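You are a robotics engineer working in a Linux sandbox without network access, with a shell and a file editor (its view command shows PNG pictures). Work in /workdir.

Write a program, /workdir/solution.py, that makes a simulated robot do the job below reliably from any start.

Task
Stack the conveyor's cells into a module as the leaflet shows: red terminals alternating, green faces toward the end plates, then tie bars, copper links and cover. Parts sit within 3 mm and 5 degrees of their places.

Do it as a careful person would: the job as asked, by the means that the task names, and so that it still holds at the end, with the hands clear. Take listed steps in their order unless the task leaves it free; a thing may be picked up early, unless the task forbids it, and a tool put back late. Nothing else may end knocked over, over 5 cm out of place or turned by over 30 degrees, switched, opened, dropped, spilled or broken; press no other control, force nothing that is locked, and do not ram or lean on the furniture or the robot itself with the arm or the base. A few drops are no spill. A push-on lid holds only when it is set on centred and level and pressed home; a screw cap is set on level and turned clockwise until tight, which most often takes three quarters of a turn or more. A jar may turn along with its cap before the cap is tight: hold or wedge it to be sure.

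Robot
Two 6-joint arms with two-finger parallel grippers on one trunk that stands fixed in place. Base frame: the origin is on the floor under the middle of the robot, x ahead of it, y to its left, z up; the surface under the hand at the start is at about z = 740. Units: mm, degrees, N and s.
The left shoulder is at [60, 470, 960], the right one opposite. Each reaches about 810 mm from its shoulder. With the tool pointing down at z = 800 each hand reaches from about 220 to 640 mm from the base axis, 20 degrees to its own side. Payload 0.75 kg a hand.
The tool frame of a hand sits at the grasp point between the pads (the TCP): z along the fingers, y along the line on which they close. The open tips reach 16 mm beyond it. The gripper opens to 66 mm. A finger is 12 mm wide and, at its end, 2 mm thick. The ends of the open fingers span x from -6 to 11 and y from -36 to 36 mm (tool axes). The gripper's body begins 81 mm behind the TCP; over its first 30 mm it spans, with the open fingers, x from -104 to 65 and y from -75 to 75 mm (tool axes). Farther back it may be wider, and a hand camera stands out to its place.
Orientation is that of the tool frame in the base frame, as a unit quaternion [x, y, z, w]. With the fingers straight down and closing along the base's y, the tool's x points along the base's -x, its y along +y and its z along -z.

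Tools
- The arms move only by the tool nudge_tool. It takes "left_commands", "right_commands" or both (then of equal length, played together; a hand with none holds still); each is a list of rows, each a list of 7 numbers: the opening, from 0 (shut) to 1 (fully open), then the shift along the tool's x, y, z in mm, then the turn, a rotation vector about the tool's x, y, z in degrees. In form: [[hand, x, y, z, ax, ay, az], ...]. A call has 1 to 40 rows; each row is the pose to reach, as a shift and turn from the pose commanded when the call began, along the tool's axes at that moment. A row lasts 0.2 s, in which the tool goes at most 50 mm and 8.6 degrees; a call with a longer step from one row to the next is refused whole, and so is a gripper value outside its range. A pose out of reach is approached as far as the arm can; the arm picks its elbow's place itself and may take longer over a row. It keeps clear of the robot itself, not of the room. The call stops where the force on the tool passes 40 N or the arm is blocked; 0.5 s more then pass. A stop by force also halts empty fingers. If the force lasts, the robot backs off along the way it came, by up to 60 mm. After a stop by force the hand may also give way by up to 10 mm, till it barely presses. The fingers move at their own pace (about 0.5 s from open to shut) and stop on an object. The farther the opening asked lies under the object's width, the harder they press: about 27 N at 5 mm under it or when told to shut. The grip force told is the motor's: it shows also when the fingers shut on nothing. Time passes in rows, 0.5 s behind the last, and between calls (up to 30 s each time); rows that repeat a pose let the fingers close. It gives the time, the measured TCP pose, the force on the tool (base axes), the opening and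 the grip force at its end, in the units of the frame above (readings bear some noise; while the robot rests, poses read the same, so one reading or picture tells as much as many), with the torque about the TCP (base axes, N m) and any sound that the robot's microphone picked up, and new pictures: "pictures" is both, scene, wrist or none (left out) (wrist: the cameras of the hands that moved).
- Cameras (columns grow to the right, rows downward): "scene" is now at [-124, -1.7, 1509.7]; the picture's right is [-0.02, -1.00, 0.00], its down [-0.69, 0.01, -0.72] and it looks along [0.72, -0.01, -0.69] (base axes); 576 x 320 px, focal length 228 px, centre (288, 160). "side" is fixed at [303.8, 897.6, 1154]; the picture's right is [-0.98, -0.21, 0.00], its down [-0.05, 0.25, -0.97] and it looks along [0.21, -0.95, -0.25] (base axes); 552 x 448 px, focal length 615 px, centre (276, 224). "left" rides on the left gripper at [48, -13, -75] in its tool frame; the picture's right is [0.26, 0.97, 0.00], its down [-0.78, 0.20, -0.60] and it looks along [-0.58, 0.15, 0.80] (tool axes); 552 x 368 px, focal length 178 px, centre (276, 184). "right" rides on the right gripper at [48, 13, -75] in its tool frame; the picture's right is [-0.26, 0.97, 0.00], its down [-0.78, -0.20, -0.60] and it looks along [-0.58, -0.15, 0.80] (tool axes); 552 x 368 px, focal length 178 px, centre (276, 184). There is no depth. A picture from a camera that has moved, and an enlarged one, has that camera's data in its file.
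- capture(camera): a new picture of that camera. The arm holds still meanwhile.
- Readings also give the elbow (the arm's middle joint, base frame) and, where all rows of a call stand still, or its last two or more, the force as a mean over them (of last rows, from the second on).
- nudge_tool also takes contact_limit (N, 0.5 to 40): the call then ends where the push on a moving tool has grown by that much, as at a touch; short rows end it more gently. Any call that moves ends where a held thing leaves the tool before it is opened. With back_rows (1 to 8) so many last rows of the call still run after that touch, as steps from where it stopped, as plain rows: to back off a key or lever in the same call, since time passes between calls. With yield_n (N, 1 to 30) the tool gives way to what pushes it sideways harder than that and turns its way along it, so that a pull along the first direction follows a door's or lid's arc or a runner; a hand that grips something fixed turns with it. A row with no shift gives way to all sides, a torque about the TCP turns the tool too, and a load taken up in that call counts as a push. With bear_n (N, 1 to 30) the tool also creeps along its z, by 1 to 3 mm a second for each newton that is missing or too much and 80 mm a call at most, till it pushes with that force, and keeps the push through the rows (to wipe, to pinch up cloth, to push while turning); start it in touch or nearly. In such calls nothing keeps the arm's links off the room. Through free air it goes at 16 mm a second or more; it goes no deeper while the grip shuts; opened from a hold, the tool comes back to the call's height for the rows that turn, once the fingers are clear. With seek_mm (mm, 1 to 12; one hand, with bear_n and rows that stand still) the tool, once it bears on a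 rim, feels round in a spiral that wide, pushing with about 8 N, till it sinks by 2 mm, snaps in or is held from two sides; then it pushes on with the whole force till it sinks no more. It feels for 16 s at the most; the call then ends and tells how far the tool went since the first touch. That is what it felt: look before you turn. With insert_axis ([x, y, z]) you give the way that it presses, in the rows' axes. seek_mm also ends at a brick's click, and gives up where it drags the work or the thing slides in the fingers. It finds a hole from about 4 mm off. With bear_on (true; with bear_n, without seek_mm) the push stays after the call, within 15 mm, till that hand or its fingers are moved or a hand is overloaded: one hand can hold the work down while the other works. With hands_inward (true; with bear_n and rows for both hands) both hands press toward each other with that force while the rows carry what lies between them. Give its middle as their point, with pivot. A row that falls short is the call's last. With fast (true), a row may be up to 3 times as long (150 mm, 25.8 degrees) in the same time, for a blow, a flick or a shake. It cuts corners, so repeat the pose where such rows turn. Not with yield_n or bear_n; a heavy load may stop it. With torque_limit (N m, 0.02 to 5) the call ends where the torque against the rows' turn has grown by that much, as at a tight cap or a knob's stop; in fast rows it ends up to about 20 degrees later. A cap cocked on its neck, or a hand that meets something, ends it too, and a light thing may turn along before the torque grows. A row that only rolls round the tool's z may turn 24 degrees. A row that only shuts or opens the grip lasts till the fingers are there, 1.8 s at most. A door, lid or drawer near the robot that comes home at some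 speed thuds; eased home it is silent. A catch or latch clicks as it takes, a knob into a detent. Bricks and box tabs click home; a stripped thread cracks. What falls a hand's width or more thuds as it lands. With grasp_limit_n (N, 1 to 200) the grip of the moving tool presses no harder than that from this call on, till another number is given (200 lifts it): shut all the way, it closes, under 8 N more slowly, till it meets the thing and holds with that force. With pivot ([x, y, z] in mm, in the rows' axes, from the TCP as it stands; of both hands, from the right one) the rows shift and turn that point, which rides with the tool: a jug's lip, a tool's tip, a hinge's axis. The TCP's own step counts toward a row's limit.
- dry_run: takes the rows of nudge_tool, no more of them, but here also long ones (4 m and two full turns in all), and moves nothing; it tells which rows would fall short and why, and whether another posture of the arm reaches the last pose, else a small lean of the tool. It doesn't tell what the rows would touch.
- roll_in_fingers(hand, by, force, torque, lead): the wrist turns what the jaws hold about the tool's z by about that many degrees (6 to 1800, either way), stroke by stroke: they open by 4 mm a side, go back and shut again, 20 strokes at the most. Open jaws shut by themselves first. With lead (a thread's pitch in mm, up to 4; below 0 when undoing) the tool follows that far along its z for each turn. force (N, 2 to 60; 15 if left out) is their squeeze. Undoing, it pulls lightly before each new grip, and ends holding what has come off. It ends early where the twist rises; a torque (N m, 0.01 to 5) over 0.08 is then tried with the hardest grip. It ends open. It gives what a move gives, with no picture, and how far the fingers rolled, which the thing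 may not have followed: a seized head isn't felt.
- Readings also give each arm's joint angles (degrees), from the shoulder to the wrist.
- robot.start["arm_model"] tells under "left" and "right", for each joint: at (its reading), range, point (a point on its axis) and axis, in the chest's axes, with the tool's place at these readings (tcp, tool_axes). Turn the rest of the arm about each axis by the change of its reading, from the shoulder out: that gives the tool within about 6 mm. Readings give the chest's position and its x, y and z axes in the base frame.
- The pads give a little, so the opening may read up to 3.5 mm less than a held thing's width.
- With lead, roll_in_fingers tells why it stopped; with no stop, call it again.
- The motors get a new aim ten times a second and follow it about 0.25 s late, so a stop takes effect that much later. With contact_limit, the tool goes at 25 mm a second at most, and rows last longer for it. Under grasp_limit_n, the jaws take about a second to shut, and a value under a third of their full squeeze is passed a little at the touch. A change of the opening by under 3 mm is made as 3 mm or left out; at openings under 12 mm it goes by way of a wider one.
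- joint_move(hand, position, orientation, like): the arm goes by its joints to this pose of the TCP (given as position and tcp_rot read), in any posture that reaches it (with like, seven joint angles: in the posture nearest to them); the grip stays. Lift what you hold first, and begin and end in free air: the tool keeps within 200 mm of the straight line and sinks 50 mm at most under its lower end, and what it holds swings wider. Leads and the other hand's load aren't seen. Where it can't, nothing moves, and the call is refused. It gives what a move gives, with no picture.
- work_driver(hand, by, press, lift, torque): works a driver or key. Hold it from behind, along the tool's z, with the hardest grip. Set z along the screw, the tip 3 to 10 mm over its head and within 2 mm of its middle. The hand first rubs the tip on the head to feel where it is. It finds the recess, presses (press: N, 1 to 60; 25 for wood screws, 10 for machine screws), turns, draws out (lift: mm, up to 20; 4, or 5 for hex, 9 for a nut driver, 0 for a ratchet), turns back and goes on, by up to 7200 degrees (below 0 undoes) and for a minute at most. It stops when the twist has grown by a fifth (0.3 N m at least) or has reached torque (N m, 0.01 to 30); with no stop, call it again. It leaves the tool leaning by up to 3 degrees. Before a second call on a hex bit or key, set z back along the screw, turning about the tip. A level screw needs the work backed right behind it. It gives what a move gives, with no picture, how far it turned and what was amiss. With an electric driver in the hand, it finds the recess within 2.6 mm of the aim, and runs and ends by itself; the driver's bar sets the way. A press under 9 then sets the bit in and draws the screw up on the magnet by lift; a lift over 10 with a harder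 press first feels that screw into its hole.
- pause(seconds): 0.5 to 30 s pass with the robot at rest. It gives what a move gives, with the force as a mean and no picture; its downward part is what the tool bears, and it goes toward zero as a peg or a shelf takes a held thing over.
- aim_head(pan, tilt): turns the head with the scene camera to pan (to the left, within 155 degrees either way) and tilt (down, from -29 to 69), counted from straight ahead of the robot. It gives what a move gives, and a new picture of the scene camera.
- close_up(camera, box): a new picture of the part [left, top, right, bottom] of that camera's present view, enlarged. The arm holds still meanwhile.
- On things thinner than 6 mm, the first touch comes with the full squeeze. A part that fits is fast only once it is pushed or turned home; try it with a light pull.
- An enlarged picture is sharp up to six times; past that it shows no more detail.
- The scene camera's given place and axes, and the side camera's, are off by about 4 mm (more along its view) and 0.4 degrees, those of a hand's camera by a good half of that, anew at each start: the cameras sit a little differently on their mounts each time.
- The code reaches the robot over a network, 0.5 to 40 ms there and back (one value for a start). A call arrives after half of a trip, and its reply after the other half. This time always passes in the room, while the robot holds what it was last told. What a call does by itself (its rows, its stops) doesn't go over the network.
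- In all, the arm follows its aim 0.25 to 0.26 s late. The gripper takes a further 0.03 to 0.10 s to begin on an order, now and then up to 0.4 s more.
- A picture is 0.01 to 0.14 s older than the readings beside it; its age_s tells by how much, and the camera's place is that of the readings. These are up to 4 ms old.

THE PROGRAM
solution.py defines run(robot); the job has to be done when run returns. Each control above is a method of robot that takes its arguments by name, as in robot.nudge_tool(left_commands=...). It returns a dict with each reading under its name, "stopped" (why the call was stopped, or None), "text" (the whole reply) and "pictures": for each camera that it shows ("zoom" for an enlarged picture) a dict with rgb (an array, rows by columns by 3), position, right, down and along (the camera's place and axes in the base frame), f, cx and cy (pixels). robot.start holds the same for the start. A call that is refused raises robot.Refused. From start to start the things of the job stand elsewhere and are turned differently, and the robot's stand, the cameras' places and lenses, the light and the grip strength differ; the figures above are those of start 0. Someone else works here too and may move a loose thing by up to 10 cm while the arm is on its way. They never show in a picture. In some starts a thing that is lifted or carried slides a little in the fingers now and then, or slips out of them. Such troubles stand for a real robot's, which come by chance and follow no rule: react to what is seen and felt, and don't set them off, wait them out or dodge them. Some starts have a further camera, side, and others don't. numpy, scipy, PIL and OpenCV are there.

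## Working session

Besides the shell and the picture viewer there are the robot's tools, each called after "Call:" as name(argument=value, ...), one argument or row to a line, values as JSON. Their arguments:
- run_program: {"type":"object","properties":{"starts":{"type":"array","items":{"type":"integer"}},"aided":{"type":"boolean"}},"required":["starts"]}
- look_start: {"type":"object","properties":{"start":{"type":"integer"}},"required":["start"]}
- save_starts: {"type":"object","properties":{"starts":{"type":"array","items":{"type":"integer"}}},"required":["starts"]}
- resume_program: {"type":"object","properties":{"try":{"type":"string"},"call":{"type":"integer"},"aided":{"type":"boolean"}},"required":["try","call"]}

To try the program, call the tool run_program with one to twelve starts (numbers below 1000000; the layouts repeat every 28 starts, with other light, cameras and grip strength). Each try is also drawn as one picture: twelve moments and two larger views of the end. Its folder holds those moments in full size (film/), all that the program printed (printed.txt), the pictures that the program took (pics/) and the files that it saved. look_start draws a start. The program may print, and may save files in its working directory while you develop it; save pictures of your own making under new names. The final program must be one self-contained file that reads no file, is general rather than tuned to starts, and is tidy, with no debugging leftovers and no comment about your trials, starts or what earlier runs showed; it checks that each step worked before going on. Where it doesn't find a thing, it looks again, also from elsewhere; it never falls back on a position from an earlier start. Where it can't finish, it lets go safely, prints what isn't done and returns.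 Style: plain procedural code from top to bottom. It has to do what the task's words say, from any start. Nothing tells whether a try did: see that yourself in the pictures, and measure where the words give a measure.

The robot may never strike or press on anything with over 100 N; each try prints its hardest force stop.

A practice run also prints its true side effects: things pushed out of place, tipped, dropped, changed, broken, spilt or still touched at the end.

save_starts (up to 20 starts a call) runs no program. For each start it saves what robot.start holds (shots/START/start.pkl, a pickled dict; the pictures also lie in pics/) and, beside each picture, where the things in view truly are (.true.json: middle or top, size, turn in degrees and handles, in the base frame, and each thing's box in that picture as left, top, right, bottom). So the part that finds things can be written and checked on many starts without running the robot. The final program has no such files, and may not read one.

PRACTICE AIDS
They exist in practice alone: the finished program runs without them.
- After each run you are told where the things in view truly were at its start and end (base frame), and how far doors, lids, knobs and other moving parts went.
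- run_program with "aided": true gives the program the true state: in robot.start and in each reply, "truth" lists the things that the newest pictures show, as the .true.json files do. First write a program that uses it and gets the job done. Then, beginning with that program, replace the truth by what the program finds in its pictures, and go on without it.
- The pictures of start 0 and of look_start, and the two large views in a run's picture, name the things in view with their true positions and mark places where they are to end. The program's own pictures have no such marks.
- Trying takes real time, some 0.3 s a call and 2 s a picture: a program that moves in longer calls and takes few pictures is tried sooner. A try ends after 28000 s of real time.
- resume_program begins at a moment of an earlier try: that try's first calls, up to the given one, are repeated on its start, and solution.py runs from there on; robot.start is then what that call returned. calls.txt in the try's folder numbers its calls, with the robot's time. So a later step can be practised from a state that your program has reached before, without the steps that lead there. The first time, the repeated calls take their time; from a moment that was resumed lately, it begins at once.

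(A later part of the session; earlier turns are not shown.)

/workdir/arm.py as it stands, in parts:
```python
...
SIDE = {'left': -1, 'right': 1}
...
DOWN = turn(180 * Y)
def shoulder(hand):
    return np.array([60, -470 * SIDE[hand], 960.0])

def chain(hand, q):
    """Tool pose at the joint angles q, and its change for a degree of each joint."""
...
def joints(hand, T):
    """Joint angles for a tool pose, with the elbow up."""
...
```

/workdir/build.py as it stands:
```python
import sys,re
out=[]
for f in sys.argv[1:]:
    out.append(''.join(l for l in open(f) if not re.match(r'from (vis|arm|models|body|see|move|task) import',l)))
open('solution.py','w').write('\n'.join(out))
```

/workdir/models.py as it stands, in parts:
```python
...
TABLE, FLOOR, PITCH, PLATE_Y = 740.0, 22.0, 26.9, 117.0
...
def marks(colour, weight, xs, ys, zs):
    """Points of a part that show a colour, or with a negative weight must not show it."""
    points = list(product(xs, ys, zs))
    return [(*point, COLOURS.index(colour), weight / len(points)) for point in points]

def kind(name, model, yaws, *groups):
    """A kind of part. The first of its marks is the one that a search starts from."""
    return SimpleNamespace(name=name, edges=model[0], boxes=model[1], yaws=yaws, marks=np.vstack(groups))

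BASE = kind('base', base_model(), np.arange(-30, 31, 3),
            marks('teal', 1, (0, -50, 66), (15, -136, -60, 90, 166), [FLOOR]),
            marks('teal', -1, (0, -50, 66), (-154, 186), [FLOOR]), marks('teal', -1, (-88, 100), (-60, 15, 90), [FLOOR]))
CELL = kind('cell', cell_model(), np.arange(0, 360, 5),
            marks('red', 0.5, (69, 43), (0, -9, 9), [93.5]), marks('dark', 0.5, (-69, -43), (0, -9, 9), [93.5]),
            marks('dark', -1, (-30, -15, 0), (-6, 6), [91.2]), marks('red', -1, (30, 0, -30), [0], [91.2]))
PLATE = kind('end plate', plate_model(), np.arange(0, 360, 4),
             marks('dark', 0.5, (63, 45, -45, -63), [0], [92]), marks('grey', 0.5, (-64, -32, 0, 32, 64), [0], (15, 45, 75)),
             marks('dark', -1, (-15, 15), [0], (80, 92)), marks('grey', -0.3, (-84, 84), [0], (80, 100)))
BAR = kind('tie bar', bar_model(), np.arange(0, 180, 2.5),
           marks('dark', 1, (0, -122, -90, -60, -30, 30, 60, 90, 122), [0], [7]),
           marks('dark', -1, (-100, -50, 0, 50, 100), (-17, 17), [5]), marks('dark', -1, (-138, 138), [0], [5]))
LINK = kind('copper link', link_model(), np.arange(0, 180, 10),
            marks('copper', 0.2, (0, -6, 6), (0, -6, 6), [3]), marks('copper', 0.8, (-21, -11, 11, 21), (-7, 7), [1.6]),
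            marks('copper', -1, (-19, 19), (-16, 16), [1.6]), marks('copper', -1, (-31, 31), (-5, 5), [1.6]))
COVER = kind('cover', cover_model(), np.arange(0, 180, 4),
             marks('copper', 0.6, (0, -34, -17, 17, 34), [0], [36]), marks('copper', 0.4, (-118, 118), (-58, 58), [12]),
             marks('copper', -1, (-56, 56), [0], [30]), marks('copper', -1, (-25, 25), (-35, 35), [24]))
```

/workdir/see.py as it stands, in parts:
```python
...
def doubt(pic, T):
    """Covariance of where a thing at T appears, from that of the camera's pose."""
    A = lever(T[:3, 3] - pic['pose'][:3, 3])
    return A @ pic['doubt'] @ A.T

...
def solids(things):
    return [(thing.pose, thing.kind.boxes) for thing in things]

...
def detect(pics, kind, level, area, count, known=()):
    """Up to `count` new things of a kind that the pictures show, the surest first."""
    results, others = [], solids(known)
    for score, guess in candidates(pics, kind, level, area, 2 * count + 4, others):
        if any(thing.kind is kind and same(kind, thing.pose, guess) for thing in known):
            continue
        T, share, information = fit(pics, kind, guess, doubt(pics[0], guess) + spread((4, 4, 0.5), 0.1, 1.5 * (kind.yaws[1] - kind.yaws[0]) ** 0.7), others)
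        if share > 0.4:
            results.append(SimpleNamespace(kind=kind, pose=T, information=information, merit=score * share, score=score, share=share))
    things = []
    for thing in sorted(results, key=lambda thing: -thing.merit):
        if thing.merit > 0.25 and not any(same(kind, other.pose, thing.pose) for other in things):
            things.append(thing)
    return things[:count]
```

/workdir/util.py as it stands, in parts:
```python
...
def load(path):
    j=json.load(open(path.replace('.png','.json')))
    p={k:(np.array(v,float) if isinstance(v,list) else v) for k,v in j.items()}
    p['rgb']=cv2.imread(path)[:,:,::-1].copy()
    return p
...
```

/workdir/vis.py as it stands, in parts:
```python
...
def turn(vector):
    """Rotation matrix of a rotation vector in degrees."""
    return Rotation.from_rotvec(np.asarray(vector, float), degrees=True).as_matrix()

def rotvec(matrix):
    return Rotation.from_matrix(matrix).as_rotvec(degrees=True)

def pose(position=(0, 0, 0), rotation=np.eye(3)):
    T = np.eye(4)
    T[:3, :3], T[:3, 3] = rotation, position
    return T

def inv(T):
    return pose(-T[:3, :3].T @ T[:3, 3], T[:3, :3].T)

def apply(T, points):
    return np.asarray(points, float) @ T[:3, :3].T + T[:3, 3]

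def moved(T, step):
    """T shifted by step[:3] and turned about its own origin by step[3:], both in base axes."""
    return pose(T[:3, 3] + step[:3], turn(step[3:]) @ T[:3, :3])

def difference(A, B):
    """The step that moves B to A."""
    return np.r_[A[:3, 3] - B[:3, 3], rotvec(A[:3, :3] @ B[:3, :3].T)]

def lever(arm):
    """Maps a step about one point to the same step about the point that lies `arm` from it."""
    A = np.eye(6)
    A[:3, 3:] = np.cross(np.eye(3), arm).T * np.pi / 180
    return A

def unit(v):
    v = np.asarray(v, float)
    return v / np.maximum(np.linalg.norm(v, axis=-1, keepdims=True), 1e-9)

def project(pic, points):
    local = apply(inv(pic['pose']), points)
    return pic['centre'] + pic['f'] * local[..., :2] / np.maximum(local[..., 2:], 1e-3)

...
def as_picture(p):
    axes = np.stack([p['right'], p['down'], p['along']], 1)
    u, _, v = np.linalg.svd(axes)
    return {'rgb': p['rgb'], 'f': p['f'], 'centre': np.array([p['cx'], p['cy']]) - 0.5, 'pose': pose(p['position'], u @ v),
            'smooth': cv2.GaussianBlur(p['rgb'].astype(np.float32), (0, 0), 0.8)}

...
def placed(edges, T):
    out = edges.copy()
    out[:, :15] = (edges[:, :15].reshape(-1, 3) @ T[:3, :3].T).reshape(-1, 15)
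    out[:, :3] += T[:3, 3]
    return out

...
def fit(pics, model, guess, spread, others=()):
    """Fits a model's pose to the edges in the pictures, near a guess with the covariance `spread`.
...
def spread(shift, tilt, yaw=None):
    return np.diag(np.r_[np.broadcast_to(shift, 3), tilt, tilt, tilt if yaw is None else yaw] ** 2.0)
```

```bash
cd /workdir && cat > tmp/t2.py <<'E'
import sys; sys.path.insert(0,'.')
from dev import *
from arm import *
MOUNT={'left':pose((47.7,-12.6,-74.7),turn((-31.14,-23.95,72.45))),'right':pose((47.7,12.6,-74.8),turn((-25.68,-33.35,100.83)))}
for s in (0,2,3,16):
    D=pickle.load(open(f'tmp/cal{s}.pkl','rb'))
    for h in ('right','left'):
        d=[x for x in D if x[1]==h and x[5]>.55]
        for name in ('read','cam'):
            Ts=[pose(x[2][h+'_position'],Rotation.from_quat(x[2][h+'_tcp_rot']).as_matrix()) if name=='read' else x[3]@inv(MOUNT[h]) for x in d]
            Q=[joints(h,T) for T in Ts]
            def res(x): return np.array([difference(dd[4],pose(x[12:])@chain(h,q+x[:6])[0]@moved(MOUNT[h],x[6:12])) for dd,q in zip(d,Q)])
            x=least_squares(lambda x:np.r_[(res(x)*[1,1,1,4,4,4]).ravel(),x/np.r_[[3]*9,[.4]*3,[6]*3]*.5],np.zeros(15)).x
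            print(s,h,name,res(x).std(0),x)
        if s==2 and h=='right':
            for dd,r in zip(d,res(x)): 
                T=pose(dd[2][h+'_position'],Rotation.from_quat(dd[2][h+'_tcp_rot']).as_matrix()); print(dd[0],r,difference(dd[3],T@MOUNT[h]),np.sqrt(np.diag(np.linalg.inv(lever(dd[7][:3,3]-dd[3][:3,3]).T@dd[6]@lever(dd[7][:3,3]-dd[3][:3,3])))))
E
python3 tmp/t2.py
```

```text
0 right read [1.31 1.23 1.23 0.22 0.33 0.18] [-0.57 -0.43  1.04  2.67 -2.2  -1.42  2.08  1.35  2.86  0.03 -0.11 -0.04 -0.31 -4.5   4.14]
0 right cam [1.26 1.22 1.23 0.21 0.33 0.18] [-0.58 -0.43  0.96  2.53 -2.1  -1.38  2.14  1.34  2.81  0.01 -0.09 -0.04  0.04 -4.47  3.66]
0 left read [0.27 0.29 0.26 0.12 0.1  0.09] [-0.71  0.01 -0.12  2.03  0.57  0.52  0.6  -0.22 -0.9  -0.48  0.22 -0.01  1.03  1.88 -1.07]
0 left cam [0.26 0.3  0.26 0.12 0.1  0.08] [-0.7  -0.02 -0.18  2.08  0.55  0.49  0.65 -0.22 -0.55 -0.49  0.23 -0.01  0.95  1.94 -1.28]
2 right read [1.6  1.   1.16 0.21 0.41 0.19] [-0.08 -0.69  0.87 -0.26 -0.27  2.97  1.18  0.22  0.08  0.03 -0.12  0.05  3.6   1.78 -1.21]
2 right cam [1.63 0.96 1.15 0.19 0.42 0.17] [-0.06 -0.69  0.92 -0.3  -0.35  3.    1.19  0.19  0.3   0.03 -0.1   0.06  4.21  2.25 -0.69]
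cal [-1.44 -0.88 -0.02  0.18 -0.22  0.19] [-0.61 -0.51 -0.16  0.04 -0.06  0.04] [0.93 1.21 0.31 0.22 0.23 0.07]
cal [-3.31 -0.94 -2.61  0.31 -0.91 -0.36] [-0.51 -0.37 -0.05  0.05  0.07 -0.03] [1.23 1.43 1.69 0.3  0.3  0.11]
cal [-1.54  0.17 -0.02 -0.07 -0.17  0.11] [-0.37 -0.53 -0.27 -0.01  0.05  0.01] [2.19 1.18 0.86 0.26 0.47 0.07]
rev [-0.56  0.4  -0.03 -0.19 -0.1  -0.08] [-0.84 -0.56  0.    0.05 -0.02  0.01] [2.24 0.94 0.78 0.23 0.48 0.07]
rev [-1.38  0.46  0.65  0.07 -0.17  0.04] [-0.64 -0.85 -0.1   0.05 -0.01 -0.03] [2.07 1.23 0.89 0.26 0.45 0.08]
rev [ 0.72  0.76 -0.59 -0.29  0.15  0.02] [-0.86 -0.33 -0.34 -0.11  0.05 -0.  ] [1.97 0.94 0.81 0.22 0.43 0.07]
rev [-1.5  -0.25  0.18 -0.02 -0.33  0.05] [-0.62 -0.19 -0.14 -0.06  0.06  0.02] [2.13 1.17 0.87 0.26 0.46 0.07]
cal [ 0.32 -1.77 -0.75  0.34 -0.04 -0.04] [-0.73 -0.35 -0.16 -0.01  0.1  -0.04] [0.64 0.39 0.63 0.09 0.13 0.04]
cal [-1.57 -1.18  0.51  0.16 -0.11  0.33] [-0.42 -0.6   0.17  0.06 -0.03 -0.  ] [0.5  0.52 0.55 0.08 0.14 0.05]
cal [ 1.3  -1.97 -1.1   0.09 -0.18  0.02] [-0.35 -0.48  0.08  0.13  0.04  0.02] [2.96 2.21 1.93 0.44 0.83 0.29]
cal [ 2.94 -0.06  0.39 -0.02  0.54 -0.13] [-0.84 -0.39 -0.28  0.03 -0.05  0.06] [1.26 0.89 0.53 0.18 0.28 0.05]
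cal [ 0.47 -0.26 -0.36 -0.26 -0.16  0.09] [-0.52 -0.64 -0.05  0.08  0.01  0.  ] [0.7  0.28 0.45 0.09 0.2  0.05]
cal [ 0.36  0.4   2.71 -0.2   0.64  0.17] [-0.48 -0.22  0.22 -0.03 -0.01 -0.09] [0.5  0.45 0.59 0.09 0.14 0.06]
rev [ 0.1  -0.04  2.44 -0.11  0.47  0.17] [-0.55 -0.19  0.08  0.01  0.08  0.01] [0.53 0.47 0.62 0.09 0.15 0.06]
rev [ 0.41 -0.02  2.51 -0.07  0.56  0.22] [-0.67 -0.55 -0.11  0.05 -0.03  0.06] [0.5  0.45 0.58 0.09 0.14 0.06]
rev [-0.5   0.84  0.84  0.1   0.12  0.25] [-0.92 -0.91  0.05 -0.01 -0.05 -0.04] [0.5  0.52 0.54 0.08 0.15 0.08]
rev [ 0.15  0.11  2.47 -0.07  0.54  0.16] [-0.79 -0.5  -0.28  0.06  0.01 -0.02] [0.5  0.45 0.58 0.08 0.14 0.06]
cal [ 1.41  0.02 -0.01 -0.06  0.31  0.01] [-0.32 -0.38 -0.09 -0.02  0.05 -0.04] [1.78 1.   0.43 0.2  0.43 0.09]
cal [-1.62  0.12 -0.53  0.1  -0.31 -0.05] [-0.46 -0.3  -0.09 -0.04 -0.04  0.01] [0.47 0.3  0.35 0.06 0.11 0.04]
cal [ 0.48 -1.63  0.18  0.25  0.15  0.41] [-0.36 -0.64 -0.12  0.12 -0.03  0.08] [0.52 0.4  0.39 0.06 0.12 0.05]
cal [ 3.69 -0.69  0.    0.03  0.58 -0.05] [-0.57 -0.4   0.12  0.03  0.03  0.02] [2.25 0.78 0.82 0.18 0.48 0.09]
cal [ 1.47  0.31 -0.43 -0.17  0.26 -0.05] [-0.51 -0.35 -0.06  0.01  0.01 -0.01] [1.61 0.6  0.45 0.15 0.37 0.08]
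cal [ 0.25  0.37 -0.82 -0.02  0.15 -0.04] [-0.5  -0.44  0.18 -0.02  0.03  0.01] [1.17 0.54 0.35 0.14 0.29 0.06]
rev [ 1.56  0.3  -0.68  0.02  0.4  -0.04] [-0.56 -0.68  0.08  0.04  0.09 -0.04] [1.22 0.52 0.35 0.14 0.3  0.07]
rev [-0.07  0.51 -0.66 -0.06  0.07 -0.03] [-0.41 -0.48 -0.03  0.06  0.06 -0.02] [1.15 0.57 0.39 0.14 0.29 0.06]
rev [ 0.52  0.05 -0.62  0.02  0.16  0.  ] [-0.38 -0.26  0.28  0.06  0.07  0.02] [1.16 0.52 0.39 0.14 0.29 0.06]
rev [ 0.21  0.29 -0.9  -0.03  0.05 -0.13] [-0.36 -0.04  0.21 -0.03  0.06 -0.09] [1.18 0.53 0.37 0.14 0.29 0.06]
cal [-4.78  2.67 -1.11 -0.62 -1.06 -0.42] [-0.49 -0.1  -0.07 -0.03  0.05 -0.03] [2.36 1.51 2.59 0.34 0.64 0.12]
cal [-0.81  1.51 -0.29 -0.03 -0.51 -0.3 ] [-0.46 -0.35  0.14 -0.09  0.02 -0.05] [0.49 0.63 0.47 0.13 0.16 0.07]
cal [-1.12  1.95 -1.81 -0.34 -0.87  0.03] [-0.41 -0.48 -0.05  0.07  0.08  0.04] [0.79 0.46 1.03 0.13 0.23 0.05]
cal [ 1.99 -1.08  0.2   0.24  0.33 -0.08] [-0.81 -0.34 -0.13  0.11 -0.03  0.  ] [0.88 1.14 0.71 0.22 0.23 0.06]
cal [ 2.09  0.5   0.36 -0.07  0.44 -0.04] [-0.68 -0.42 -0.    0.03 -0.01 -0.07] [1.34 0.63 0.61 0.15 0.34 0.06]
cal [-0.07 -0.12  0.49 -0.16 -0.23 -0.11] [-0.41 -0.37 -0.08  0.07  0.01  0.07] [0.63 0.31 1.16 0.1  0.22 0.07]
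cal [-0.13 -0.8  -0.59  0.1  -0.06 -0.03] [-0.47 -0.42  0.17  0.11  0.08  0.04] [0.7  0.23 0.32 0.06 0.17 0.04]
2 left read [0.32 0.31 0.36 0.11 0.1  0.09] [ 0.29  0.06  0.03 -1.17 -0.07 -2.09  1.16  0.37 -4.48  0.06  0.21  0.03 -1.12 -1.03 -0.91]
2 left cam [0.27 0.29 0.33 0.1  0.08 0.07] [ 0.3   0.07  0.06 -1.16 -0.15 -2.05  1.2   0.49 -4.19  0.07  0.22  0.02 -0.91 -1.14 -0.3 ]
3 right read [1.38 0.95 1.76 0.26 0.45 0.14] [-0.91 -1.07  1.35  2.61  1.73 -1.34  3.78  2.26  2.6  -0.02  0.02 -0.04 11.72 -0.82 -0.59]
3 right cam [1.37 0.94 1.77 0.25 0.46 0.15] [-0.95 -1.04  1.32  2.61  1.7  -1.42  3.78  2.26  3.05 -0.04  0.03 -0.04 10.69 -0.8  -0.17]
3 left read [0.27 0.33 0.33 0.12 0.1  0.08] [ 0.57  0.44 -0.37 -2.9  -1.3  -0.32  0.04 -0.34  0.72 -0.14  0.11  0.01 -6.98 -4.24  0.1 ]
3 left cam [0.28 0.3  0.34 0.11 0.09 0.07] [ 0.54  0.43 -0.42 -2.94 -1.27 -0.28  0.16 -0.26  0.84 -0.15  0.15  0.01 -7.2  -4.21 -0.04]
16 right read [1.36 1.3  1.01 0.24 0.36 0.19] [ 0.02 -0.86  1.23 -0.38 -0.76  2.05  0.25  3.71  2.17 -0.18 -0.27 -0.02  2.82  0.4  -0.53]
16 right cam [1.42 1.33 1.02 0.23 0.36 0.19] [ 0.04 -0.85  1.24 -0.35 -0.78  2.11  0.29  3.64  2.39 -0.19 -0.25 -0.02  2.16  0.24 -0.26]
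16 left read [0.37 0.39 0.5  0.12 0.13 0.09] [ 1.    0.18  0.09 -3.72  2.11 -0.99 -1.28  2.02  1.11 -0.05  0.08 -0.01  6.76 -3.66 -0.7 ]
16 left cam [0.37 0.37 0.48 0.12 0.13 0.08] [ 0.98  0.21  0.07 -3.73  2.14 -1.03 -1.26  2.06  1.4  -0.05  0.11 -0.01  6.66 -3.56 -0.24]
```

```bash
cd /workdir && cat >> arm.py <<'E'

def strain(hand, T):
    """Below 0 if the arm reaches the tool pose with room to spare; else by about how many mm it fails."""
    q, distance = joints(hand, T), np.linalg.norm(T[:3, 3] - 200 * T[:3, 2] - shoulder(hand))
    return max(distance - 592, 220 - distance, *(4 * np.r_[np.abs(q[[0, 3, 5]]) - 166, q[1] - 65, 14 - q[4], q[4] - 120]))

def finger(side, gap):
    """Corners of a finger's cross-sections in the tool frame, from the tip up."""
    return np.array([[(u * width, side * (gap / 2 + y), 16 - up) for u in (-1, 1) for y in (inner, outer)]
                     for up, width, inner, outer in ((0, 6.4, 0, 2.4), (30, 17, 2, 16.5), (52, 25, 4, 24.5), (68, 30, 5, 27), (78, 21, 6, 27))])
E
cat > move.py <<'E'
from arm import *
from see import *
PLAY = np.array([0.17, 0.8, 0.5, 0.2, 0.27, 0.2])
JITTER = np.array([0.1, 0.13, 0.2, 0.13, 0.2, 0.13])
SUBSETS = np.array(list(product((0, 1), repeat=6)))[1:]
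MOUNT = {'left': pose((47.7, -12.6, -74.7), turn((-31.14, -23.95, 72.45))), 'right': pose((47.7, 12.6, -74.8), turn((-25.68, -33.35, 100.83)))}
ERRORS = np.r_[1, 0.7, 0.7, 2.5, 2, 2.5, 2.5, 2.5, 2.5, 0.25, 0.25, 0.25, 6, 6, 5]

def new_arm(name):
    """`error` holds the offsets of the six joints, of the camera's mount and of the shoulder."""
    return SimpleNamespace(name=name, error=np.zeros(15), spread=np.diag(ERRORS ** 2), opening=1.0, aim=None, held=None,
                           bias=np.array([0, -1.2, -0.25, 0, -0.15, 0]))

def note(job, reply):
    for arm in job.arms:
        arm.q = joints(arm.name, pose(reply[arm.name + '_position'], Rotation.from_quat(reply[arm.name + '_tcp_rot']).as_matrix()))
        arm.gap = reply[arm.name + '_finger_gap']
    job.reply = reply

def tool(arm, q=None, error=None):
    """Where the tool truly is."""
    q, error = arm.q if q is None else q, arm.error if error is None else error
    return pose(error[12:]) @ chain(arm.name, q + error[:6])[0]

def reading_for(arm, T):
    return joints(arm.name, pose(-arm.error[12:]) @ T) - arm.error[:6]

def jump(job, arm, q):
    """Goes to the readings q by the joints; this also fixes the pose that the arm is told."""
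    T = chain(arm.name, q + arm.bias)[0]
    note(job, job.robot.joint_move(hand=arm.name, position=T[:3, 3].tolist(), orientation=Rotation.from_matrix(T[:3, :3]).as_quat().tolist(),
                                   like=np.insert(q, 2, 0).tolist()))
    arm.aim = T

def send(job, arm, commands):
    """Plays joint commands as rows, adding rows where a step is too long."""
    aims = [arm.aim]
    for q in commands:
        step = difference(chain(arm.name, q)[0], aims[-1])
        parts = int(max(np.linalg.norm(step[:3]) / 49, np.linalg.norm(step[3:]) / 8.4)) + 1
        aims += [moved(aims[-1], step * (k + 1) / parts) for k in range(parts)]
    for first in range(1, len(aims), 40):
        steps = [inv(arm.aim) @ T for T in aims[first:first + 40]]
        rows = [np.r_[arm.opening, step[:3, 3], rotvec(step[:3, :3])].tolist() for step in steps]
        note(job, job.robot.nudge_tool(**{arm.name + '_commands': rows}))
        arm.aim = arm.aim @ steps[-1]
        if job.reply['stopped']:
            print('STOP', job.reply['text'])
            return False
    return True

def straight(arm, q, T, speed):
    """Readings along the straight way from q to the pose T, one for each row."""
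    start, change = tool(arm, q), reading_for(arm, T) - q
    axis = np.cross(start[:3, 2], T[:3, 2])
    swing = unit(axis) * np.degrees(np.arcsin(min(np.linalg.norm(axis), 1)))
    twist = rotvec((turn(swing) @ start[:3, :3]).T @ T[:3, :3])[2]
    twist += 360 * round((SIDE[arm.name] * (change[5] - change[0]) - twist) / 360)
    length = max(np.linalg.norm(T[:3, 3] - start[:3, 3]) / (0.2 * speed), np.hypot(np.linalg.norm(swing), twist) / 7.5)
    count = int(length + min(length, 2)) + 1
    pace = np.minimum(np.minimum(np.arange(count), np.arange(count)[::-1]) + 1, 3)
    return [reading_for(arm, pose(start[:3, 3] + s * (T[:3, 3] - start[:3, 3]), turn(s * swing) @ start[:3, :3] @ turn(s * twist * Z)))
            for s in np.cumsum(pace) / pace.sum()]

def glide(job, arm, *goals, speed=220):
    """Moves the tool through the poses, leading each joint by its sag and friction, and lets the joints come to rest."""
    path, before = [arm.q], arm.q
    for T in goals:
        path += straight(arm, path[-1], T, speed)
    path, commands, way, anchor = np.array(path), [], np.zeros(6), arm.q
    for q in path[1:]:
        going = np.abs(q - anchor) > 0.12
        way, anchor = np.where(going, np.sign(q - anchor), way), np.where(going, q, anchor)
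        commands.append(q + arm.bias + way * PLAY)
    done = send(job, arm, commands + [commands[-1]] * 2 + [path[-1] + arm.bias])
    job.log.append(('glide', arm.name, before, path[-1], commands[-1], way, arm.q, arm.held is not None, arm.bias.copy()))
    if done:
        arm.bias += 0.5 * np.clip(path[-1] - arm.q, -1, 1) * (np.abs(path[-1] - before) > 0.6)
    return done

def camera(arm, q=None, error=None):
    error = arm.error if error is None else error
    return tool(arm, q, error) @ moved(MOUNT[arm.name], error[6:12])

def close_up(job, name, view, points, margin):
    """An enlarged picture of the part of a camera's view that holds the points."""
    uv = project(view, points)
    lo, hi = np.maximum(uv.min(0) - margin, 0), np.minimum(uv.max(0) + margin, 2 * view['centre'])
    if (hi - lo < 20).any():
        lo, hi = np.zeros(2), 2 * view['centre']
    return as_picture(job.robot.close_up(camera=name, box=np.r_[lo, hi].round().tolist())['pictures']['zoom'])

def wrist_picture(job, arm, points, margin=15):
    """A picture of the points by the hand's camera, with the fingers masked."""
    eye = camera(arm)
    pic = close_up(job, arm.name, {**arm.lens, 'pose': eye}, points, margin)
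    slope = np.array([difference(camera(arm, error=arm.error + 0.1 * e), eye) / 0.1 for e in np.eye(15)]).T
    pic.update(pose=eye, doubt=slope @ arm.spread @ slope.T + spread(0.7, 0.2), q=arm.q, gap=arm.gap)
    mask = np.zeros(pic['rgb'].shape[:2], np.uint8)
    for side in (-1, 1):
        uv = project(pic, apply(tool(arm), finger(side, arm.gap))).clip(-9000, 9000).astype(np.int32)
        for lower, upper in zip(uv, uv[1:]):
            cv2.fillConvexPoly(mask, cv2.convexHull(np.vstack([lower, upper])), 1)
    pic['mask'] = cv2.distanceTransform(1 - mask, cv2.DIST_L2, 3) < 0.025 * pic['f']
    job.pics.append((job.tag, arm.name, {k: v for k, v in pic.items() if k != 'smooth'}))
    return pic

def group(things, origin):
    """Several things as one model about `origin`, and the solids that they make."""
    edges = np.vstack([placed(thing.kind.edges, inv(origin) @ thing.pose) for thing in things])
    return SimpleNamespace(edges=edges, boxes=np.vstack([np.sort(apply(inv(origin) @ thing.pose, thing.kind.boxes), 1) for thing in things]))

def best_fit(pics, model, guess, cov, others=(), rounds=5):
    """Fits from several starts until two agree on the best pose."""
    results, draws = [], np.random.default_rng(1).normal(size=(rounds, 6)) @ np.linalg.cholesky(cov).T
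    for k in range(rounds):
        results.append(fit(pics, model, moved(guess, 0.8 * draws[k] * (k > 0)), cov, others))
        results.sort(key=lambda result: -result[1])
        if k and results[1][1] > max(0.5, results[0][1] - 0.02):
            break
    return results[0]

def calibrate(job, arm, things, origin, views):
    """Finds the arm's errors from pictures of things whose places are known."""
    model, sights = group(things, origin), []
    corners = apply(origin, model.edges[::10, :3])
    middle = np.r_[corners[:, :2].mean(0), np.median(corners[:, 2])]
    out = unit((middle - shoulder(arm.name)) * [1, 1, 0])

    def misses(error):
        return np.concatenate([error / ERRORS] + [root @ difference(seen, camera(arm, q, error)) for q, seen, root in sights])
    for yaw, lean, roll, height in views:
        R = turn(lean * np.cross(out, Z) + roll * out) @ turn((yaw + np.degrees(np.arctan2(out[1], out[0]))) * Z) @ DOWN
        ray = R @ (-0.3, 0, 1)
        T = pose(middle + ray * (max(middle[2] + height, TABLE + 260) - middle[2]) / ray[2] - R @ MOUNT[arm.name][:3, 3], R)
        T[2, 3] = max(T[2, 3], TABLE + 195)
        for _ in range(25):
            T[:3, 3] -= 8 * out * (strain(arm.name, T) > -5)
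        if strain(arm.name, T) > 0:
            continue
        glide(job, arm, T)
        pic = wrist_picture(job, arm, corners, 30)
        fitted, share, information = best_fit([pic], model, origin, doubt(pic, origin), solids([thing for thing in job.things if thing not in things]))
        print(arm.name, round(share, 2), difference(fitted, origin).round(1))
        if share > 0.5:
            A = lever(origin[:3, 3] - pic['pose'][:3, 3])
            cov = np.linalg.inv(A.T @ information @ A + 1e-4 * np.eye(6)) + spread(0.3, 0.1)
            sights.append((arm.q, origin @ inv(fitted) @ pic['pose'], np.linalg.cholesky(np.linalg.inv(cov)).T))
            result = least_squares(misses, arm.error, loss='soft_l1', f_scale=2)
            arm.error, arm.spread = result.x, np.linalg.inv(result.jac.T @ result.jac)
    print(arm.error.round(2), np.sqrt(np.diag(arm.spread)).round(2), misses(arm.error)[15:].std())
    return len(sights)

def scene_pictures(job, middles, width):
    """Enlarged pictures by the scene camera, each about `width` mm wide at one of the points."""
    pics = []
    for middle in middles:
        pic = close_up(job, 'scene', job.scene, middle + np.outer((-0.5, 0.5), job.scene['pose'][:3, 0]) * width + np.outer((-0.2, 0.2), job.scene['pose'][:3, 1]) * width, 0)
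        pic.update(pose=job.scene['pose'], doubt=job.scene['doubt'])
        job.pics.append((job.tag, 'scene', {k: v for k, v in pic.items() if k != 'smooth'}))
        pics.append(pic)
    return pics

def upright(T, level):
    return pose(np.r_[T[:2, 3], level], turn(np.degrees(np.arctan2(T[1, 0], T[0, 0])) * Z))

def park(job, arm):
    jump(job, arm, reading_for(arm, pose((160, -780 * SIDE[arm.name], 1080), DOWN)))

def survey(job):
    for arm in job.arms:
        note(job, job.robot.nudge_tool(**{arm.name + '_commands': [[1, 0, 0, -rise, 0, 0, 0] for rise in (20, 45, 60)]}))
        park(job, arm)
    job.scene = {**as_picture(job.robot.aim_head(pan=-14, tilt=48)['pictures']['scene']), 'doubt': spread(5, 0.4)}
    base = detect([job.scene], BASE, TABLE, ((150, -800), (900, 600)), 1)[0]
    pics = scene_pictures(job, [base.pose[:3, 3] + (0, 15, 20)], 450)
    T = best_fit(pics, BASE, base.pose, doubt(pics[0], base.pose))[0]
    base.pose = upright(T, TABLE)
    job.scene.update(pose=base.pose @ inv(T) @ job.scene['pose'], doubt=spread(1, 0.08))
    pics = scene_pictures(job, apply(base.pose, [(0, 390, 100), (50, 0, 20), (30, -400, 0)]), 850)
    job.base, job.things, middle = base, [base], base.pose[:2, 3]
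    for kind, level, count in ((CELL, TABLE + 50, 8), (PLATE, TABLE, 2), (COVER, TABLE, 1), (BAR, TABLE, 2), (LINK, TABLE, 7)):
        found = detect(pics, kind, level, (middle - (260, 700), middle + (380, 700)), count, job.things)
        print(kind.name, len(found), min(t.score for t in found), min(t.share for t in found))
        job.things += found
E
cat > exp_a.py <<'E'
import pickle
def run(robot):
    job=SimpleNamespace(robot=robot,log=[],tag='',pics=[],arms=[new_arm(h) for h in SIDE],things=[])
    try: run2(robot,job)
    finally: pickle.dump((job.log,job.pics,[(t.kind.name,t.pose) for t in job.things],[a.error for a in job.arms]),open('log.pkl','wb'))
def run2(robot,job):
    note(job,robot.start); L,R=job.arms
    for arm in job.arms: arm.lens={k:v for k,v in as_picture(robot.start['pictures'][arm.name]).items() if k in('f','centre')}
    survey(job)
    cells=[t for t in job.things if t.kind is CELL]; level=np.mean([c.pose[2,3] for c in cells])
    for c in cells: c.pose=upright(c.pose,level)
    views=[(0,0,0,220),(60,25,0,200),(120,10,20,200),(60,0,-20,180),(0,35,0,260),(-60,10,20,200),(-120,20,-20,200),(-60,0,0,260)]
    job.tag='cal'
    calibrate(job,R,[job.base],job.base.pose,views+[(y+20,l+5,-r,h-30) for y,l,r,h in views[::-1]])
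    for o in (1,.4,0):
        R.opening=o; job.tag='finger'; glide(job,R,pose((330,-300,960),DOWN)); wrist_picture(job,R,apply(tool(R),[finger(s,R.gap)[:2] for s in(-1,1)]).reshape(-1,3))
    park(job,R); job.tag='cal'
    glide(job,L,pose(np.r_[cells[0].pose[:2,3]*[.8,1],1080],DOWN))
    calibrate(job,L,cells,pose(np.mean([c.pose[:3,3] for c in cells],0)),views)
E
python3 - <<'E'
s=open('models.py').read()
s=s.replace('def kind(name, model, yaws, *groups):','def kind(name, model, share, yaws, *groups):').replace('boxes=model[1], yaws','boxes=model[1], share=share, yaws')
s=s.replace('''"""A kind of part. The first of its marks is the one that a search starts from."""''','''"""A kind of part. A true fit finds at least `share` of its edges; a search starts from the first of its marks."""''')
for k,v in dict(base=.55,cell=.45,plate=.65,bar=.8,link=.6,cover=.6).items(): s=s.replace(f"', {k}_model(), ",f"', {k}_model(), {v}, ")
open('models.py','w').write(s)
s=open('see.py').read().replace('if share > 0.4:','if share > kind.share:'); open('see.py','w').write(s)
E
python3 build.py vis.py models.py arm.py see.py move.py exp_a.py
```

```text
(no output)
```

Call:
run_program(
  starts=[0,12,13,26],
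)

```text
start 0: the program crashed; ended at 91 s after 49 calls; force stops 0; side effects: none; picture: runs/016_start0/film.png
truly, at the start (base frame, mm): green-faced short cell middle [333.0, 117.0, 842.0], turned -180.0 degrees; short cell middle [405.0, 117.0, 842.0], turned -180.0 degrees; short cell middle [477.0, 117.0, 842.0], turned -180.0 degrees; short cell middle [549.0, 117.0, 842.0], turned -180.0 degrees; short cell middle [333.0, 283.0, 842.0], turned -180.0 degrees; short cell middle [405.0, 283.0, 842.0], turned -180.0 degrees; short cell middle [549.0, 283.0, 842.0], turned -180.0 degrees; green-faced short cell middle [477.0, 283.0, 842.0], turned -180.0 degrees; eared end plate middle [663.0, -214.0, 802.0], turned -12.0 degrees; tie bar middle [412.0, -541.0, 745.0], turned -89.0 degrees; eared end plate middle [608.0, -101.0, 802.0], turned 0.0 degrees; tie bar middle [464.0, -539.0, 745.0], turned -84.0 degrees; copper link middle [282.0, -592.0, 745.0], turned 112.0 degrees; copper link middle [360.0, -454.0, 745.0], turned -114.0 degrees; copper link middle [286.0, -519.0, 745.0], turned 72.0 degrees; copper link middle [308.0, -714.0, 745.0], turned -10.0 degrees
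truly, at the end (base frame, mm): green-faced short cell middle [333.0, 117.0, 842.0], turned -180.0 degrees; short cell middle [405.0, 117.0, 842.0], turned -180.0 degrees; short cell middle [477.0, 117.0, 842.0], turned -180.0 degrees; short cell middle [549.0, 117.0, 842.0], turned -180.0 degrees; short cell middle [333.0, 283.0, 842.0], turned -180.0 degrees; short cell middle [405.0, 283.0, 842.0], turned -180.0 degrees; short cell middle [549.0, 283.0, 842.0], turned -180.0 degrees; green-faced short cell middle [477.0, 283.0, 842.0], turned -180.0 degrees; eared end plate middle [663.0, -214.0, 802.0], turned -12.0 degrees; tie bar middle [412.0, -541.0, 745.0], turned -89.0 degrees; eared end plate middle [608.0, -101.0, 802.0], turned 0.0 degrees; tie bar middle [464.0, -539.0, 745.0], turned -84.0 degrees; copper link middle [282.0, -592.0, 745.0], turned 112.0 degrees; copper link middle [360.0, -454.0, 745.0], turned -114.0 degrees; copper link middle [286.0, -519.0, 745.0], turned 72.0 degrees; copper link middle [308.0, -714.0, 745.0], turned -10.0 degrees
cell 8 0.8243710895379384 0.555191939046736
end plate 2 0.8499999999999999 0.8742824687401874
cover 1 1.0 0.8879759655453633
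tie bar 2 1.0 0.9716613116284708
copper link 7 0.9313556253910066 0.965564822844995
right 0.78 [ -5.  -13.    1.3  -2.9  -0.2  -0.1]
right 0.73 [0.6 2.9 1.  0.1 0.2 0. ]
right 0.73 [-1.9 -1.8 -0.4 -0.1  0.2  0. ]
right 0.82 [-0.9  1.4 -0.8 -0.   0.1  0.1]
right 0.73 [ 0.2 -0.4  0.7 -0.1  0.2 -0.1]
right 0.77 [ 0.9 -0.3  0.1 -0.1 -0.1 -0. ]
right 0.73 [-0.  -0.4 -0.9  0.1  0.2 -0.2]
right 0.75 [-0.1  0.3  0.2 -0.  -0.1  0. ]
right 0.73 [ 0.8 -0.  -0.6  0.1 -0.   0. ]
right 0.71 [ 0.  -0.8  0.3 -0.  -0.1  0. ]
right 0.79 [-0.6  0.2 -0.4  0.1  0.2 -0.1]
right 0.72 [-0.3  0.   0.3 -0.1  0.1  0.1]
right 0.83 [-0.2  0.2 -0.2  0.1 -0.1  0.1]
right 0.73 [-0.4 -0.3  0.8 -0.2 -0.1 -0.1]
right 0.7 [-0.4  0.   0.1  0.  -0.   0.1]
[-0.84 -0.32  0.4   2.49 -1.74 -1.58  1.86  0.55 -1.06 -0.12 -0.02 -0.02
  3.8  -0.63 -3.29] [0.1  0.09 0.12 0.04 0.09 0.27 0.23 0.33 0.5  0.05 0.05 0.25 0.62 0.7
 0.83] 0.6525783593860336
Traceback (most recent call last):
  File "solution.py", line 653, in run
    try: run2(robot,job)
         ~~~~^^^^^^^^^^^
  File "solution.py", line 668, in run2
    calibrate(job,L,cells,pose(np.mean([c.pose[:3,3] for c in cells],0)),views)
    ~~~~~~~~~^^^^^^^^^^^^^^^^^^^^^^^^^^^^^^^^^^^^^^^^^^^^^^^^^^^^^^^^^^^^^^^^^^
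  File "solution.py", line 606, in calibrate
    fitted, share, information = best_fit([pic], model, origin, doubt(pic, origin), solids([thing for thing in job.things if thing not in things]))
                                                                                                                             ^^^^^^^^^^^^^^^^^^^
ValueError: The truth value of an array with more than one element is ambiguous. Use a.any() or a.all()

start 12: the program crashed; ended at 89 s after 49 calls; force stops 0; side effects: none; picture: runs/016_start12/film.png
truly, at the start (base frame, mm): green-faced short cell middle [383.0, 17.0, 842.0], turned -180.0 degrees; short cell middle [455.0, 17.0, 842.0], turned -180.0 degrees; short cell middle [527.0, 17.0, 842.0], turned -180.0 degrees; short cell middle [599.0, 17.0, 842.0], turned -180.0 degrees; short cell middle [383.0, 183.0, 842.0], turned -180.0 degrees; short cell middle [455.0, 183.0, 842.0], turned -180.0 degrees; short cell middle [599.0, 183.0, 842.0], turned -180.0 degrees; green-faced short cell middle [527.0, 183.0, 842.0], turned -180.0 degrees; eared end plate middle [661.0, -400.0, 802.0], turned 17.0 degrees; tie bar middle [435.0, -624.0, 745.0], turned -91.0 degrees; eared end plate middle [668.0, -153.0, 802.0], turned -16.0 degrees; tie bar middle [556.0, -592.0, 745.0], turned -79.0 degrees; copper link middle [352.0, -266.0, 745.0], turned -117.0 degrees; copper link middle [370.0, -508.0, 745.0], turned 114.0 degrees; copper link middle [321.0, -723.0, 745.0], turned -66.0 degrees; copper link middle [351.0, -830.0, 745.0], turned -57.0 degrees
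truly, at the end (base frame, mm): green-faced short cell middle [383.0, 17.0, 842.0], turned -180.0 degrees; short cell middle [455.0, 17.0, 842.0], turned -180.0 degrees; short cell middle [527.0, 17.0, 842.0], turned -180.0 degrees; short cell middle [599.0, 17.0, 842.0], turned -180.0 degrees; short cell middle [383.0, 183.0, 842.0], turned -180.0 degrees; short cell middle [455.0, 183.0, 842.0], turned -180.0 degrees; short cell middle [599.0, 183.0, 842.0], turned -180.0 degrees; green-faced short cell middle [527.0, 183.0, 842.0], turned -180.0 degrees; eared end plate middle [661.0, -400.0, 802.0], turned 17.0 degrees; tie bar middle [435.0, -624.0, 745.0], turned -91.0 degrees; eared end plate middle [668.0, -153.0, 802.0], turned -16.0 degrees; tie bar middle [556.0, -592.0, 745.0], turned -79.0 degrees; copper link middle [352.0, -266.0, 745.0], turned -117.0 degrees; copper link middle [370.0, -508.0, 745.0], turned 114.0 degrees; copper link middle [321.0, -723.0, 745.0], turned -66.0 degrees; copper link middle [351.0, -830.0, 745.0], turned -57.0 degrees
cell 8 0.7722535580396652 0.6004633992732558
end plate 2 0.9664673671126365 0.9108504355955753
cover 1 1.0 0.865215985435251
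tie bar 2 1.0 0.9620528184944557
copper link 7 0.9977602587805855 0.9646123562922114
right 0.76 [-2.6 -3.   4.3 -0.3 -0.5 -2.4]
right 0.77 [ 0.3 -1.  -0.4 -0.1  0.1  0.1]
right 0.76 [-1.6 -0.   0.6  0.2  0.3  0. ]
right 0.83 [ 0.   1.2 -0.3 -0.  -0.1  0.1]
right 0.73 [-0.5 -0.5  0.7 -0.2  0.2 -0.1]
right 0.75 [-0.2 -0.5 -0.1 -0.2 -0.1 -0.1]
right 0.81 [-0.4 -0.5 -1.   0.1  0.2 -0. ]
right 0.75 [ 0.3  0.3  0.2  0.  -0.1 -0. ]
right 0.76 [ 0.8 -0.3 -0.2 -0.  -0.  -0.1]
right 0.69 [ 0.3 -0.2 -0.3  0.   0.1  0.1]
right 0.79 [-0.7  0.4 -0.2  0.1  0.2 -0.1]
right 0.8 [-0.  -0.2  0.2 -0.1  0.1 -0. ]
right 0.82 [-0.5  0.   0.   0.1  0.   0.1]
right 0.74 [ 0.1  0.6 -0.5 -0.   0.   0.1]
right 0.7 [-0.2  0.   0.7  0.1 -0.1 -0. ]
[ 0.08 -0.22  0.3   0.45 -0.07 -2.47 -0.86 -1.54  0.4  -0.13  0.1  -0.01
  4.64 -0.   -4.13] [0.1  0.08 0.11 0.04 0.09 0.27 0.24 0.32 0.5  0.05 0.05 0.25 0.56 0.73
 0.82] 0.6110028119606716
Traceback (most recent call last):
  File "solution.py", line 653, in run
    try: run2(robot,job)
         ~~~~^^^^^^^^^^^
  File "solution.py", line 668, in run2
    calibrate(job,L,cells,pose(np.mean([c.pose[:3,3] for c in cells],0)),views)
    ~~~~~~~~~^^^^^^^^^^^^^^^^^^^^^^^^^^^^^^^^^^^^^^^^^^^^^^^^^^^^^^^^^^^^^^^^^^
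  File "solution.py", line 606, in calibrate
    fitted, share, information = best_fit([pic], model, origin, doubt(pic, origin), solids([thing for thing in job.things if thing not in things]))
                                                                                                                             ^^^^^^^^^^^^^^^^^^^
ValueError: The truth value of an array with more than one element is ambiguous. Use a.any() or a.all()

start 13: the program crashed; ended at 92 s after 51 calls; force stops 0; side effects: none; picture: runs/016_start13/film.png
truly, at the start (base frame, mm): green-faced short cell middle [333.0, 267.0, 842.0], turned -180.0 degrees; short cell middle [405.0, 267.0, 842.0], turned -180.0 degrees; short cell middle [477.0, 267.0, 842.0], turned -180.0 degrees; short cell middle [549.0, 267.0, 842.0], turned -180.0 degrees; short cell middle [333.0, 433.0, 842.0], turned -180.0 degrees; short cell middle [405.0, 433.0, 842.0], turned -180.0 degrees; short cell middle [549.0, 433.0, 842.0], turned -180.0 degrees; green-faced short cell middle [477.0, 433.0, 842.0], turned -180.0 degrees; eared end plate middle [655.0, -98.0, 802.0], turned 8.0 degrees; tie bar middle [400.0, -355.0, 745.0], turned -90.0 degrees; eared end plate middle [634.0, 103.0, 802.0], turned -2.0 degrees; tie bar middle [446.0, -377.0, 745.0], turned -88.0 degrees; copper link middle [281.0, -426.0, 745.0], turned -117.0 degrees; copper link middle [302.0, -101.0, 745.0], turned 56.0 degrees; copper link middle [291.0, -351.0, 745.0], turned 17.0 degrees; copper link middle [318.0, -519.0, 745.0], turned 113.0 degrees
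truly, at the end (base frame, mm): green-faced short cell middle [333.0, 267.0, 842.0], turned -180.0 degrees; short cell middle [405.0, 267.0, 842.0], turned -180.0 degrees; short cell middle [477.0, 267.0, 842.0], turned -180.0 degrees; short cell middle [549.0, 267.0, 842.0], turned -180.0 degrees; short cell middle [333.0, 433.0, 842.0], turned -180.0 degrees; short cell middle [405.0, 433.0, 842.0], turned -180.0 degrees; short cell middle [549.0, 433.0, 842.0], turned -180.0 degrees; green-faced short cell middle [477.0, 433.0, 842.0], turned -180.0 degrees; eared end plate middle [655.0, -98.0, 802.0], turned 8.0 degrees; tie bar middle [400.0, -355.0, 745.0], turned -90.0 degrees; eared end plate middle [634.0, 103.0, 802.0], turned -2.0 degrees; tie bar middle [446.0, -377.0, 745.0], turned -88.0 degrees; copper link middle [281.0, -426.0, 745.0], turned -117.0 degrees; copper link middle [302.0, -101.0, 745.0], turned 56.0 degrees; copper link middle [291.0, -351.0, 745.0], turned 17.0 degrees; copper link middle [318.0, -519.0, 745.0], turned 113.0 degrees
cell 8 0.75 0.5339411747775424
end plate 2 0.9866697639226912 0.9136198079217667
cover 1 1.0 0.876377879284869
tie bar 2 1.0 0.9536261987823795
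copper link 7 1.0 0.9644759136600758
right 0.8 [ 3.7 -2.6  3.2 -0.3 -3.  -1.7]
right 0.75 [ 2.1  0.3  0.8 -0.1 -0.5 -0. ]
right 0.72 [ 0.5 -1.2  1.3  0.1  0.1 -0.2]
right 0.73 [ 0.3  1.8  0.5  0.1 -0.3  0.1]
right 0.71 [-0.4 -0.5 -1.2 -0.1  0.3 -0. ]
right 0.82 [-2.3 -0.3 -0.7 -0.5  0.  -0.1]
right 0.72 [-0.7  0.5  0.  -0.3  0.2 -0.2]
right 0.76 [ 0.9 -0.3  0.1 -0.  -0.1 -0.1]
right 0.79 [-0.2 -0.2  0.2 -0.1 -0.2 -0.1]
right 0.76 [-0.2 -0.3 -0.3 -0.1 -0.1  0.1]
right 0.79 [ 0.1  0.2  0.  -0.   0.1  0.1]
right 0.72 [-0.3  0.5 -0.5  0.   0.2  0.1]
right 0.71 [-0.1  0.6  0.6  0.1  0.1  0.1]
right 0.84 [-0.6  0.1 -0.4 -0.1  0.1 -0. ]
right 0.77 [ 0.3 -0.3  0.  -0.1 -0.1  0. ]
right 0.78 [-0.1  0.2  0.   0.1  0.   0. ]
[-0.55 -0.23  0.34  2.3   1.5  -2.15 -3.19 -0.87  0.87 -0.2   0.07 -0.02
 10.67  0.98 -2.68] [0.1  0.09 0.11 0.04 0.09 0.27 0.23 0.32 0.47 0.05 0.05 0.25 0.72 0.68
 0.85] 0.8123704960134406
Traceback (most recent call last):
  File "solution.py", line 653, in run
    try: run2(robot,job)
         ~~~~^^^^^^^^^^^
  File "solution.py", line 668, in run2
    calibrate(job,L,cells,pose(np.mean([c.pose[:3,3] for c in cells],0)),views)
    ~~~~~~~~~^^^^^^^^^^^^^^^^^^^^^^^^^^^^^^^^^^^^^^^^^^^^^^^^^^^^^^^^^^^^^^^^^^
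  File "solution.py", line 606, in calibrate
    fitted, share, information = best_fit([pic], model, origin, doubt(pic, origin), solids([thing for thing in job.things if thing not in things]))
                                                                                                                             ^^^^^^^^^^^^^^^^^^^
ValueError: The truth value of an array with more than one element is ambiguous. Use a.any() or a.all()

start 26: the program crashed; ended at 90 s after 49 calls; force stops 0; side effects: none; picture: runs/016_start26/film.png
truly, at the start (base frame, mm): green-faced short cell middle [383.0, 67.0, 842.0], turned -180.0 degrees; short cell middle [455.0, 67.0, 842.0], turned -180.0 degrees; short cell middle [527.0, 67.0, 842.0], turned -180.0 degrees; short cell middle [599.0, 67.0, 842.0], turned -180.0 degrees; short cell middle [383.0, 233.0, 842.0], turned -180.0 degrees; short cell middle [455.0, 233.0, 842.0], turned -180.0 degrees; short cell middle [599.0, 233.0, 842.0], turned -180.0 degrees; green-faced short cell middle [527.0, 233.0, 842.0], turned -180.0 degrees; eared end plate middle [714.0, -287.0, 802.0], turned 9.0 degrees; tie bar middle [450.0, -555.0, 745.0], turned -90.0 degrees; eared end plate middle [683.0, -90.0, 802.0], turned -7.0 degrees; tie bar middle [541.0, -605.0, 745.0], turned 96.0 degrees; copper link middle [368.0, -419.0, 745.0], turned 155.0 degrees; copper link middle [376.0, -784.0, 745.0], turned 151.0 degrees; copper link middle [557.0, -432.0, 745.0], turned -18.0 degrees; copper link middle [457.0, -755.0, 745.0], turned 16.0 degrees
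truly, at the end (base frame, mm): green-faced short cell middle [383.0, 67.0, 842.0], turned -180.0 degrees; short cell middle [455.0, 67.0, 842.0], turned -180.0 degrees; short cell middle [527.0, 67.0, 842.0], turned -180.0 degrees; short cell middle [599.0, 67.0, 842.0], turned -180.0 degrees; short cell middle [383.0, 233.0, 842.0], turned -180.0 degrees; short cell middle [455.0, 233.0, 842.0], turned -180.0 degrees; short cell middle [599.0, 233.0, 842.0], turned -180.0 degrees; green-faced short cell middle [527.0, 233.0, 842.0], turned -180.0 degrees; eared end plate middle [714.0, -287.0, 802.0], turned 9.0 degrees; tie bar middle [450.0, -555.0, 745.0], turned -90.0 degrees; eared end plate middle [683.0, -90.0, 802.0], turned -7.0 degrees; tie bar middle [541.0, -605.0, 745.0], turned 96.0 degrees; copper link middle [368.0, -419.0, 745.0], turned 155.0 degrees; copper link middle [376.0, -784.0, 745.0], turned 151.0 degrees; copper link middle [557.0, -432.0, 745.0], turned -18.0 degrees; copper link middle [457.0, -755.0, 745.0], turned 16.0 degrees
cell 8 0.7302824954191843 0.5523231224849112
end plate 2 0.9558786988258361 0.8866094373019876
cover 1 1.0 0.859904826430484
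tie bar 2 1.0 0.9435099513811271
copper link 7 0.934030905365944 0.9507725418143183
right 0.79 [14.1  1.8  1.  -1.4 -2.6  1.6]
right 0.79 [-0.6  3.5  0.9 -0.2  0.2  0.1]
right 0.76 [-2.7  1.   0.5  0.   0.3 -0.1]
right 0.83 [-0.4  1.7 -0.6  0.  -0.   0. ]
right 0.8 [ 0.4 -0.4 -0.3 -0.3  0.2 -0. ]
right 0.75 [ 0.3 -1.1 -0.2 -0.2 -0.1 -0. ]
right 0.78 [-0.2  0.2 -1.2  0.2  0.2 -0. ]
right 0.74 [-0.   0.7  0.2  0.1 -0.1  0. ]
right 0.78 [ 1.  -0.2 -0.2  0.1  0.  -0. ]
right 0.77 [ 0.3 -1.4 -0.7 -0.1 -0.   0.1]
right 0.8 [-0.3  0.8  0.1  0.2  0.2 -0. ]
right 0.79 [ 0.3 -0.5  0.2 -0.2 -0.   0. ]
right 0.81 [-0.5  0.8 -0.2  0.2  0.1  0. ]
right 0.75 [ 0.4  0.5 -0.4 -0.   0.1  0.1]
right 0.74 [-0.8  0.1  0.5  0.1  0.  -0. ]
[-0.78 -0.06 -0.05  2.52  1.49  0.21  3.89  1.93 -2.02 -0.04  0.02 -0.01
  2.44 -6.19 -3.26] [0.1  0.08 0.11 0.04 0.09 0.27 0.24 0.33 0.5  0.05 0.05 0.25 0.57 0.71
 0.81] 0.8044697716004
Traceback (most recent call last):
  File "solution.py", line 653, in run
    try: run2(robot,job)
         ~~~~^^^^^^^^^^^
  File "solution.py", line 668, in run2
    calibrate(job,L,cells,pose(np.mean([c.pose[:3,3] for c in cells],0)),views)
    ~~~~~~~~~^^^^^^^^^^^^^^^^^^^^^^^^^^^^^^^^^^^^^^^^^^^^^^^^^^^^^^^^^^^^^^^^^^
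  File "solution.py", line 606, in calibrate
    fitted, share, information = best_fit([pic], model, origin, doubt(pic, origin), solids([thing for thing in job.things if thing not in things]))
                                                                                                                             ^^^^^^^^^^^^^^^^^^^
ValueError: The truth value of an array with more than one element is ambiguous. Use a.any() or a.all()
```

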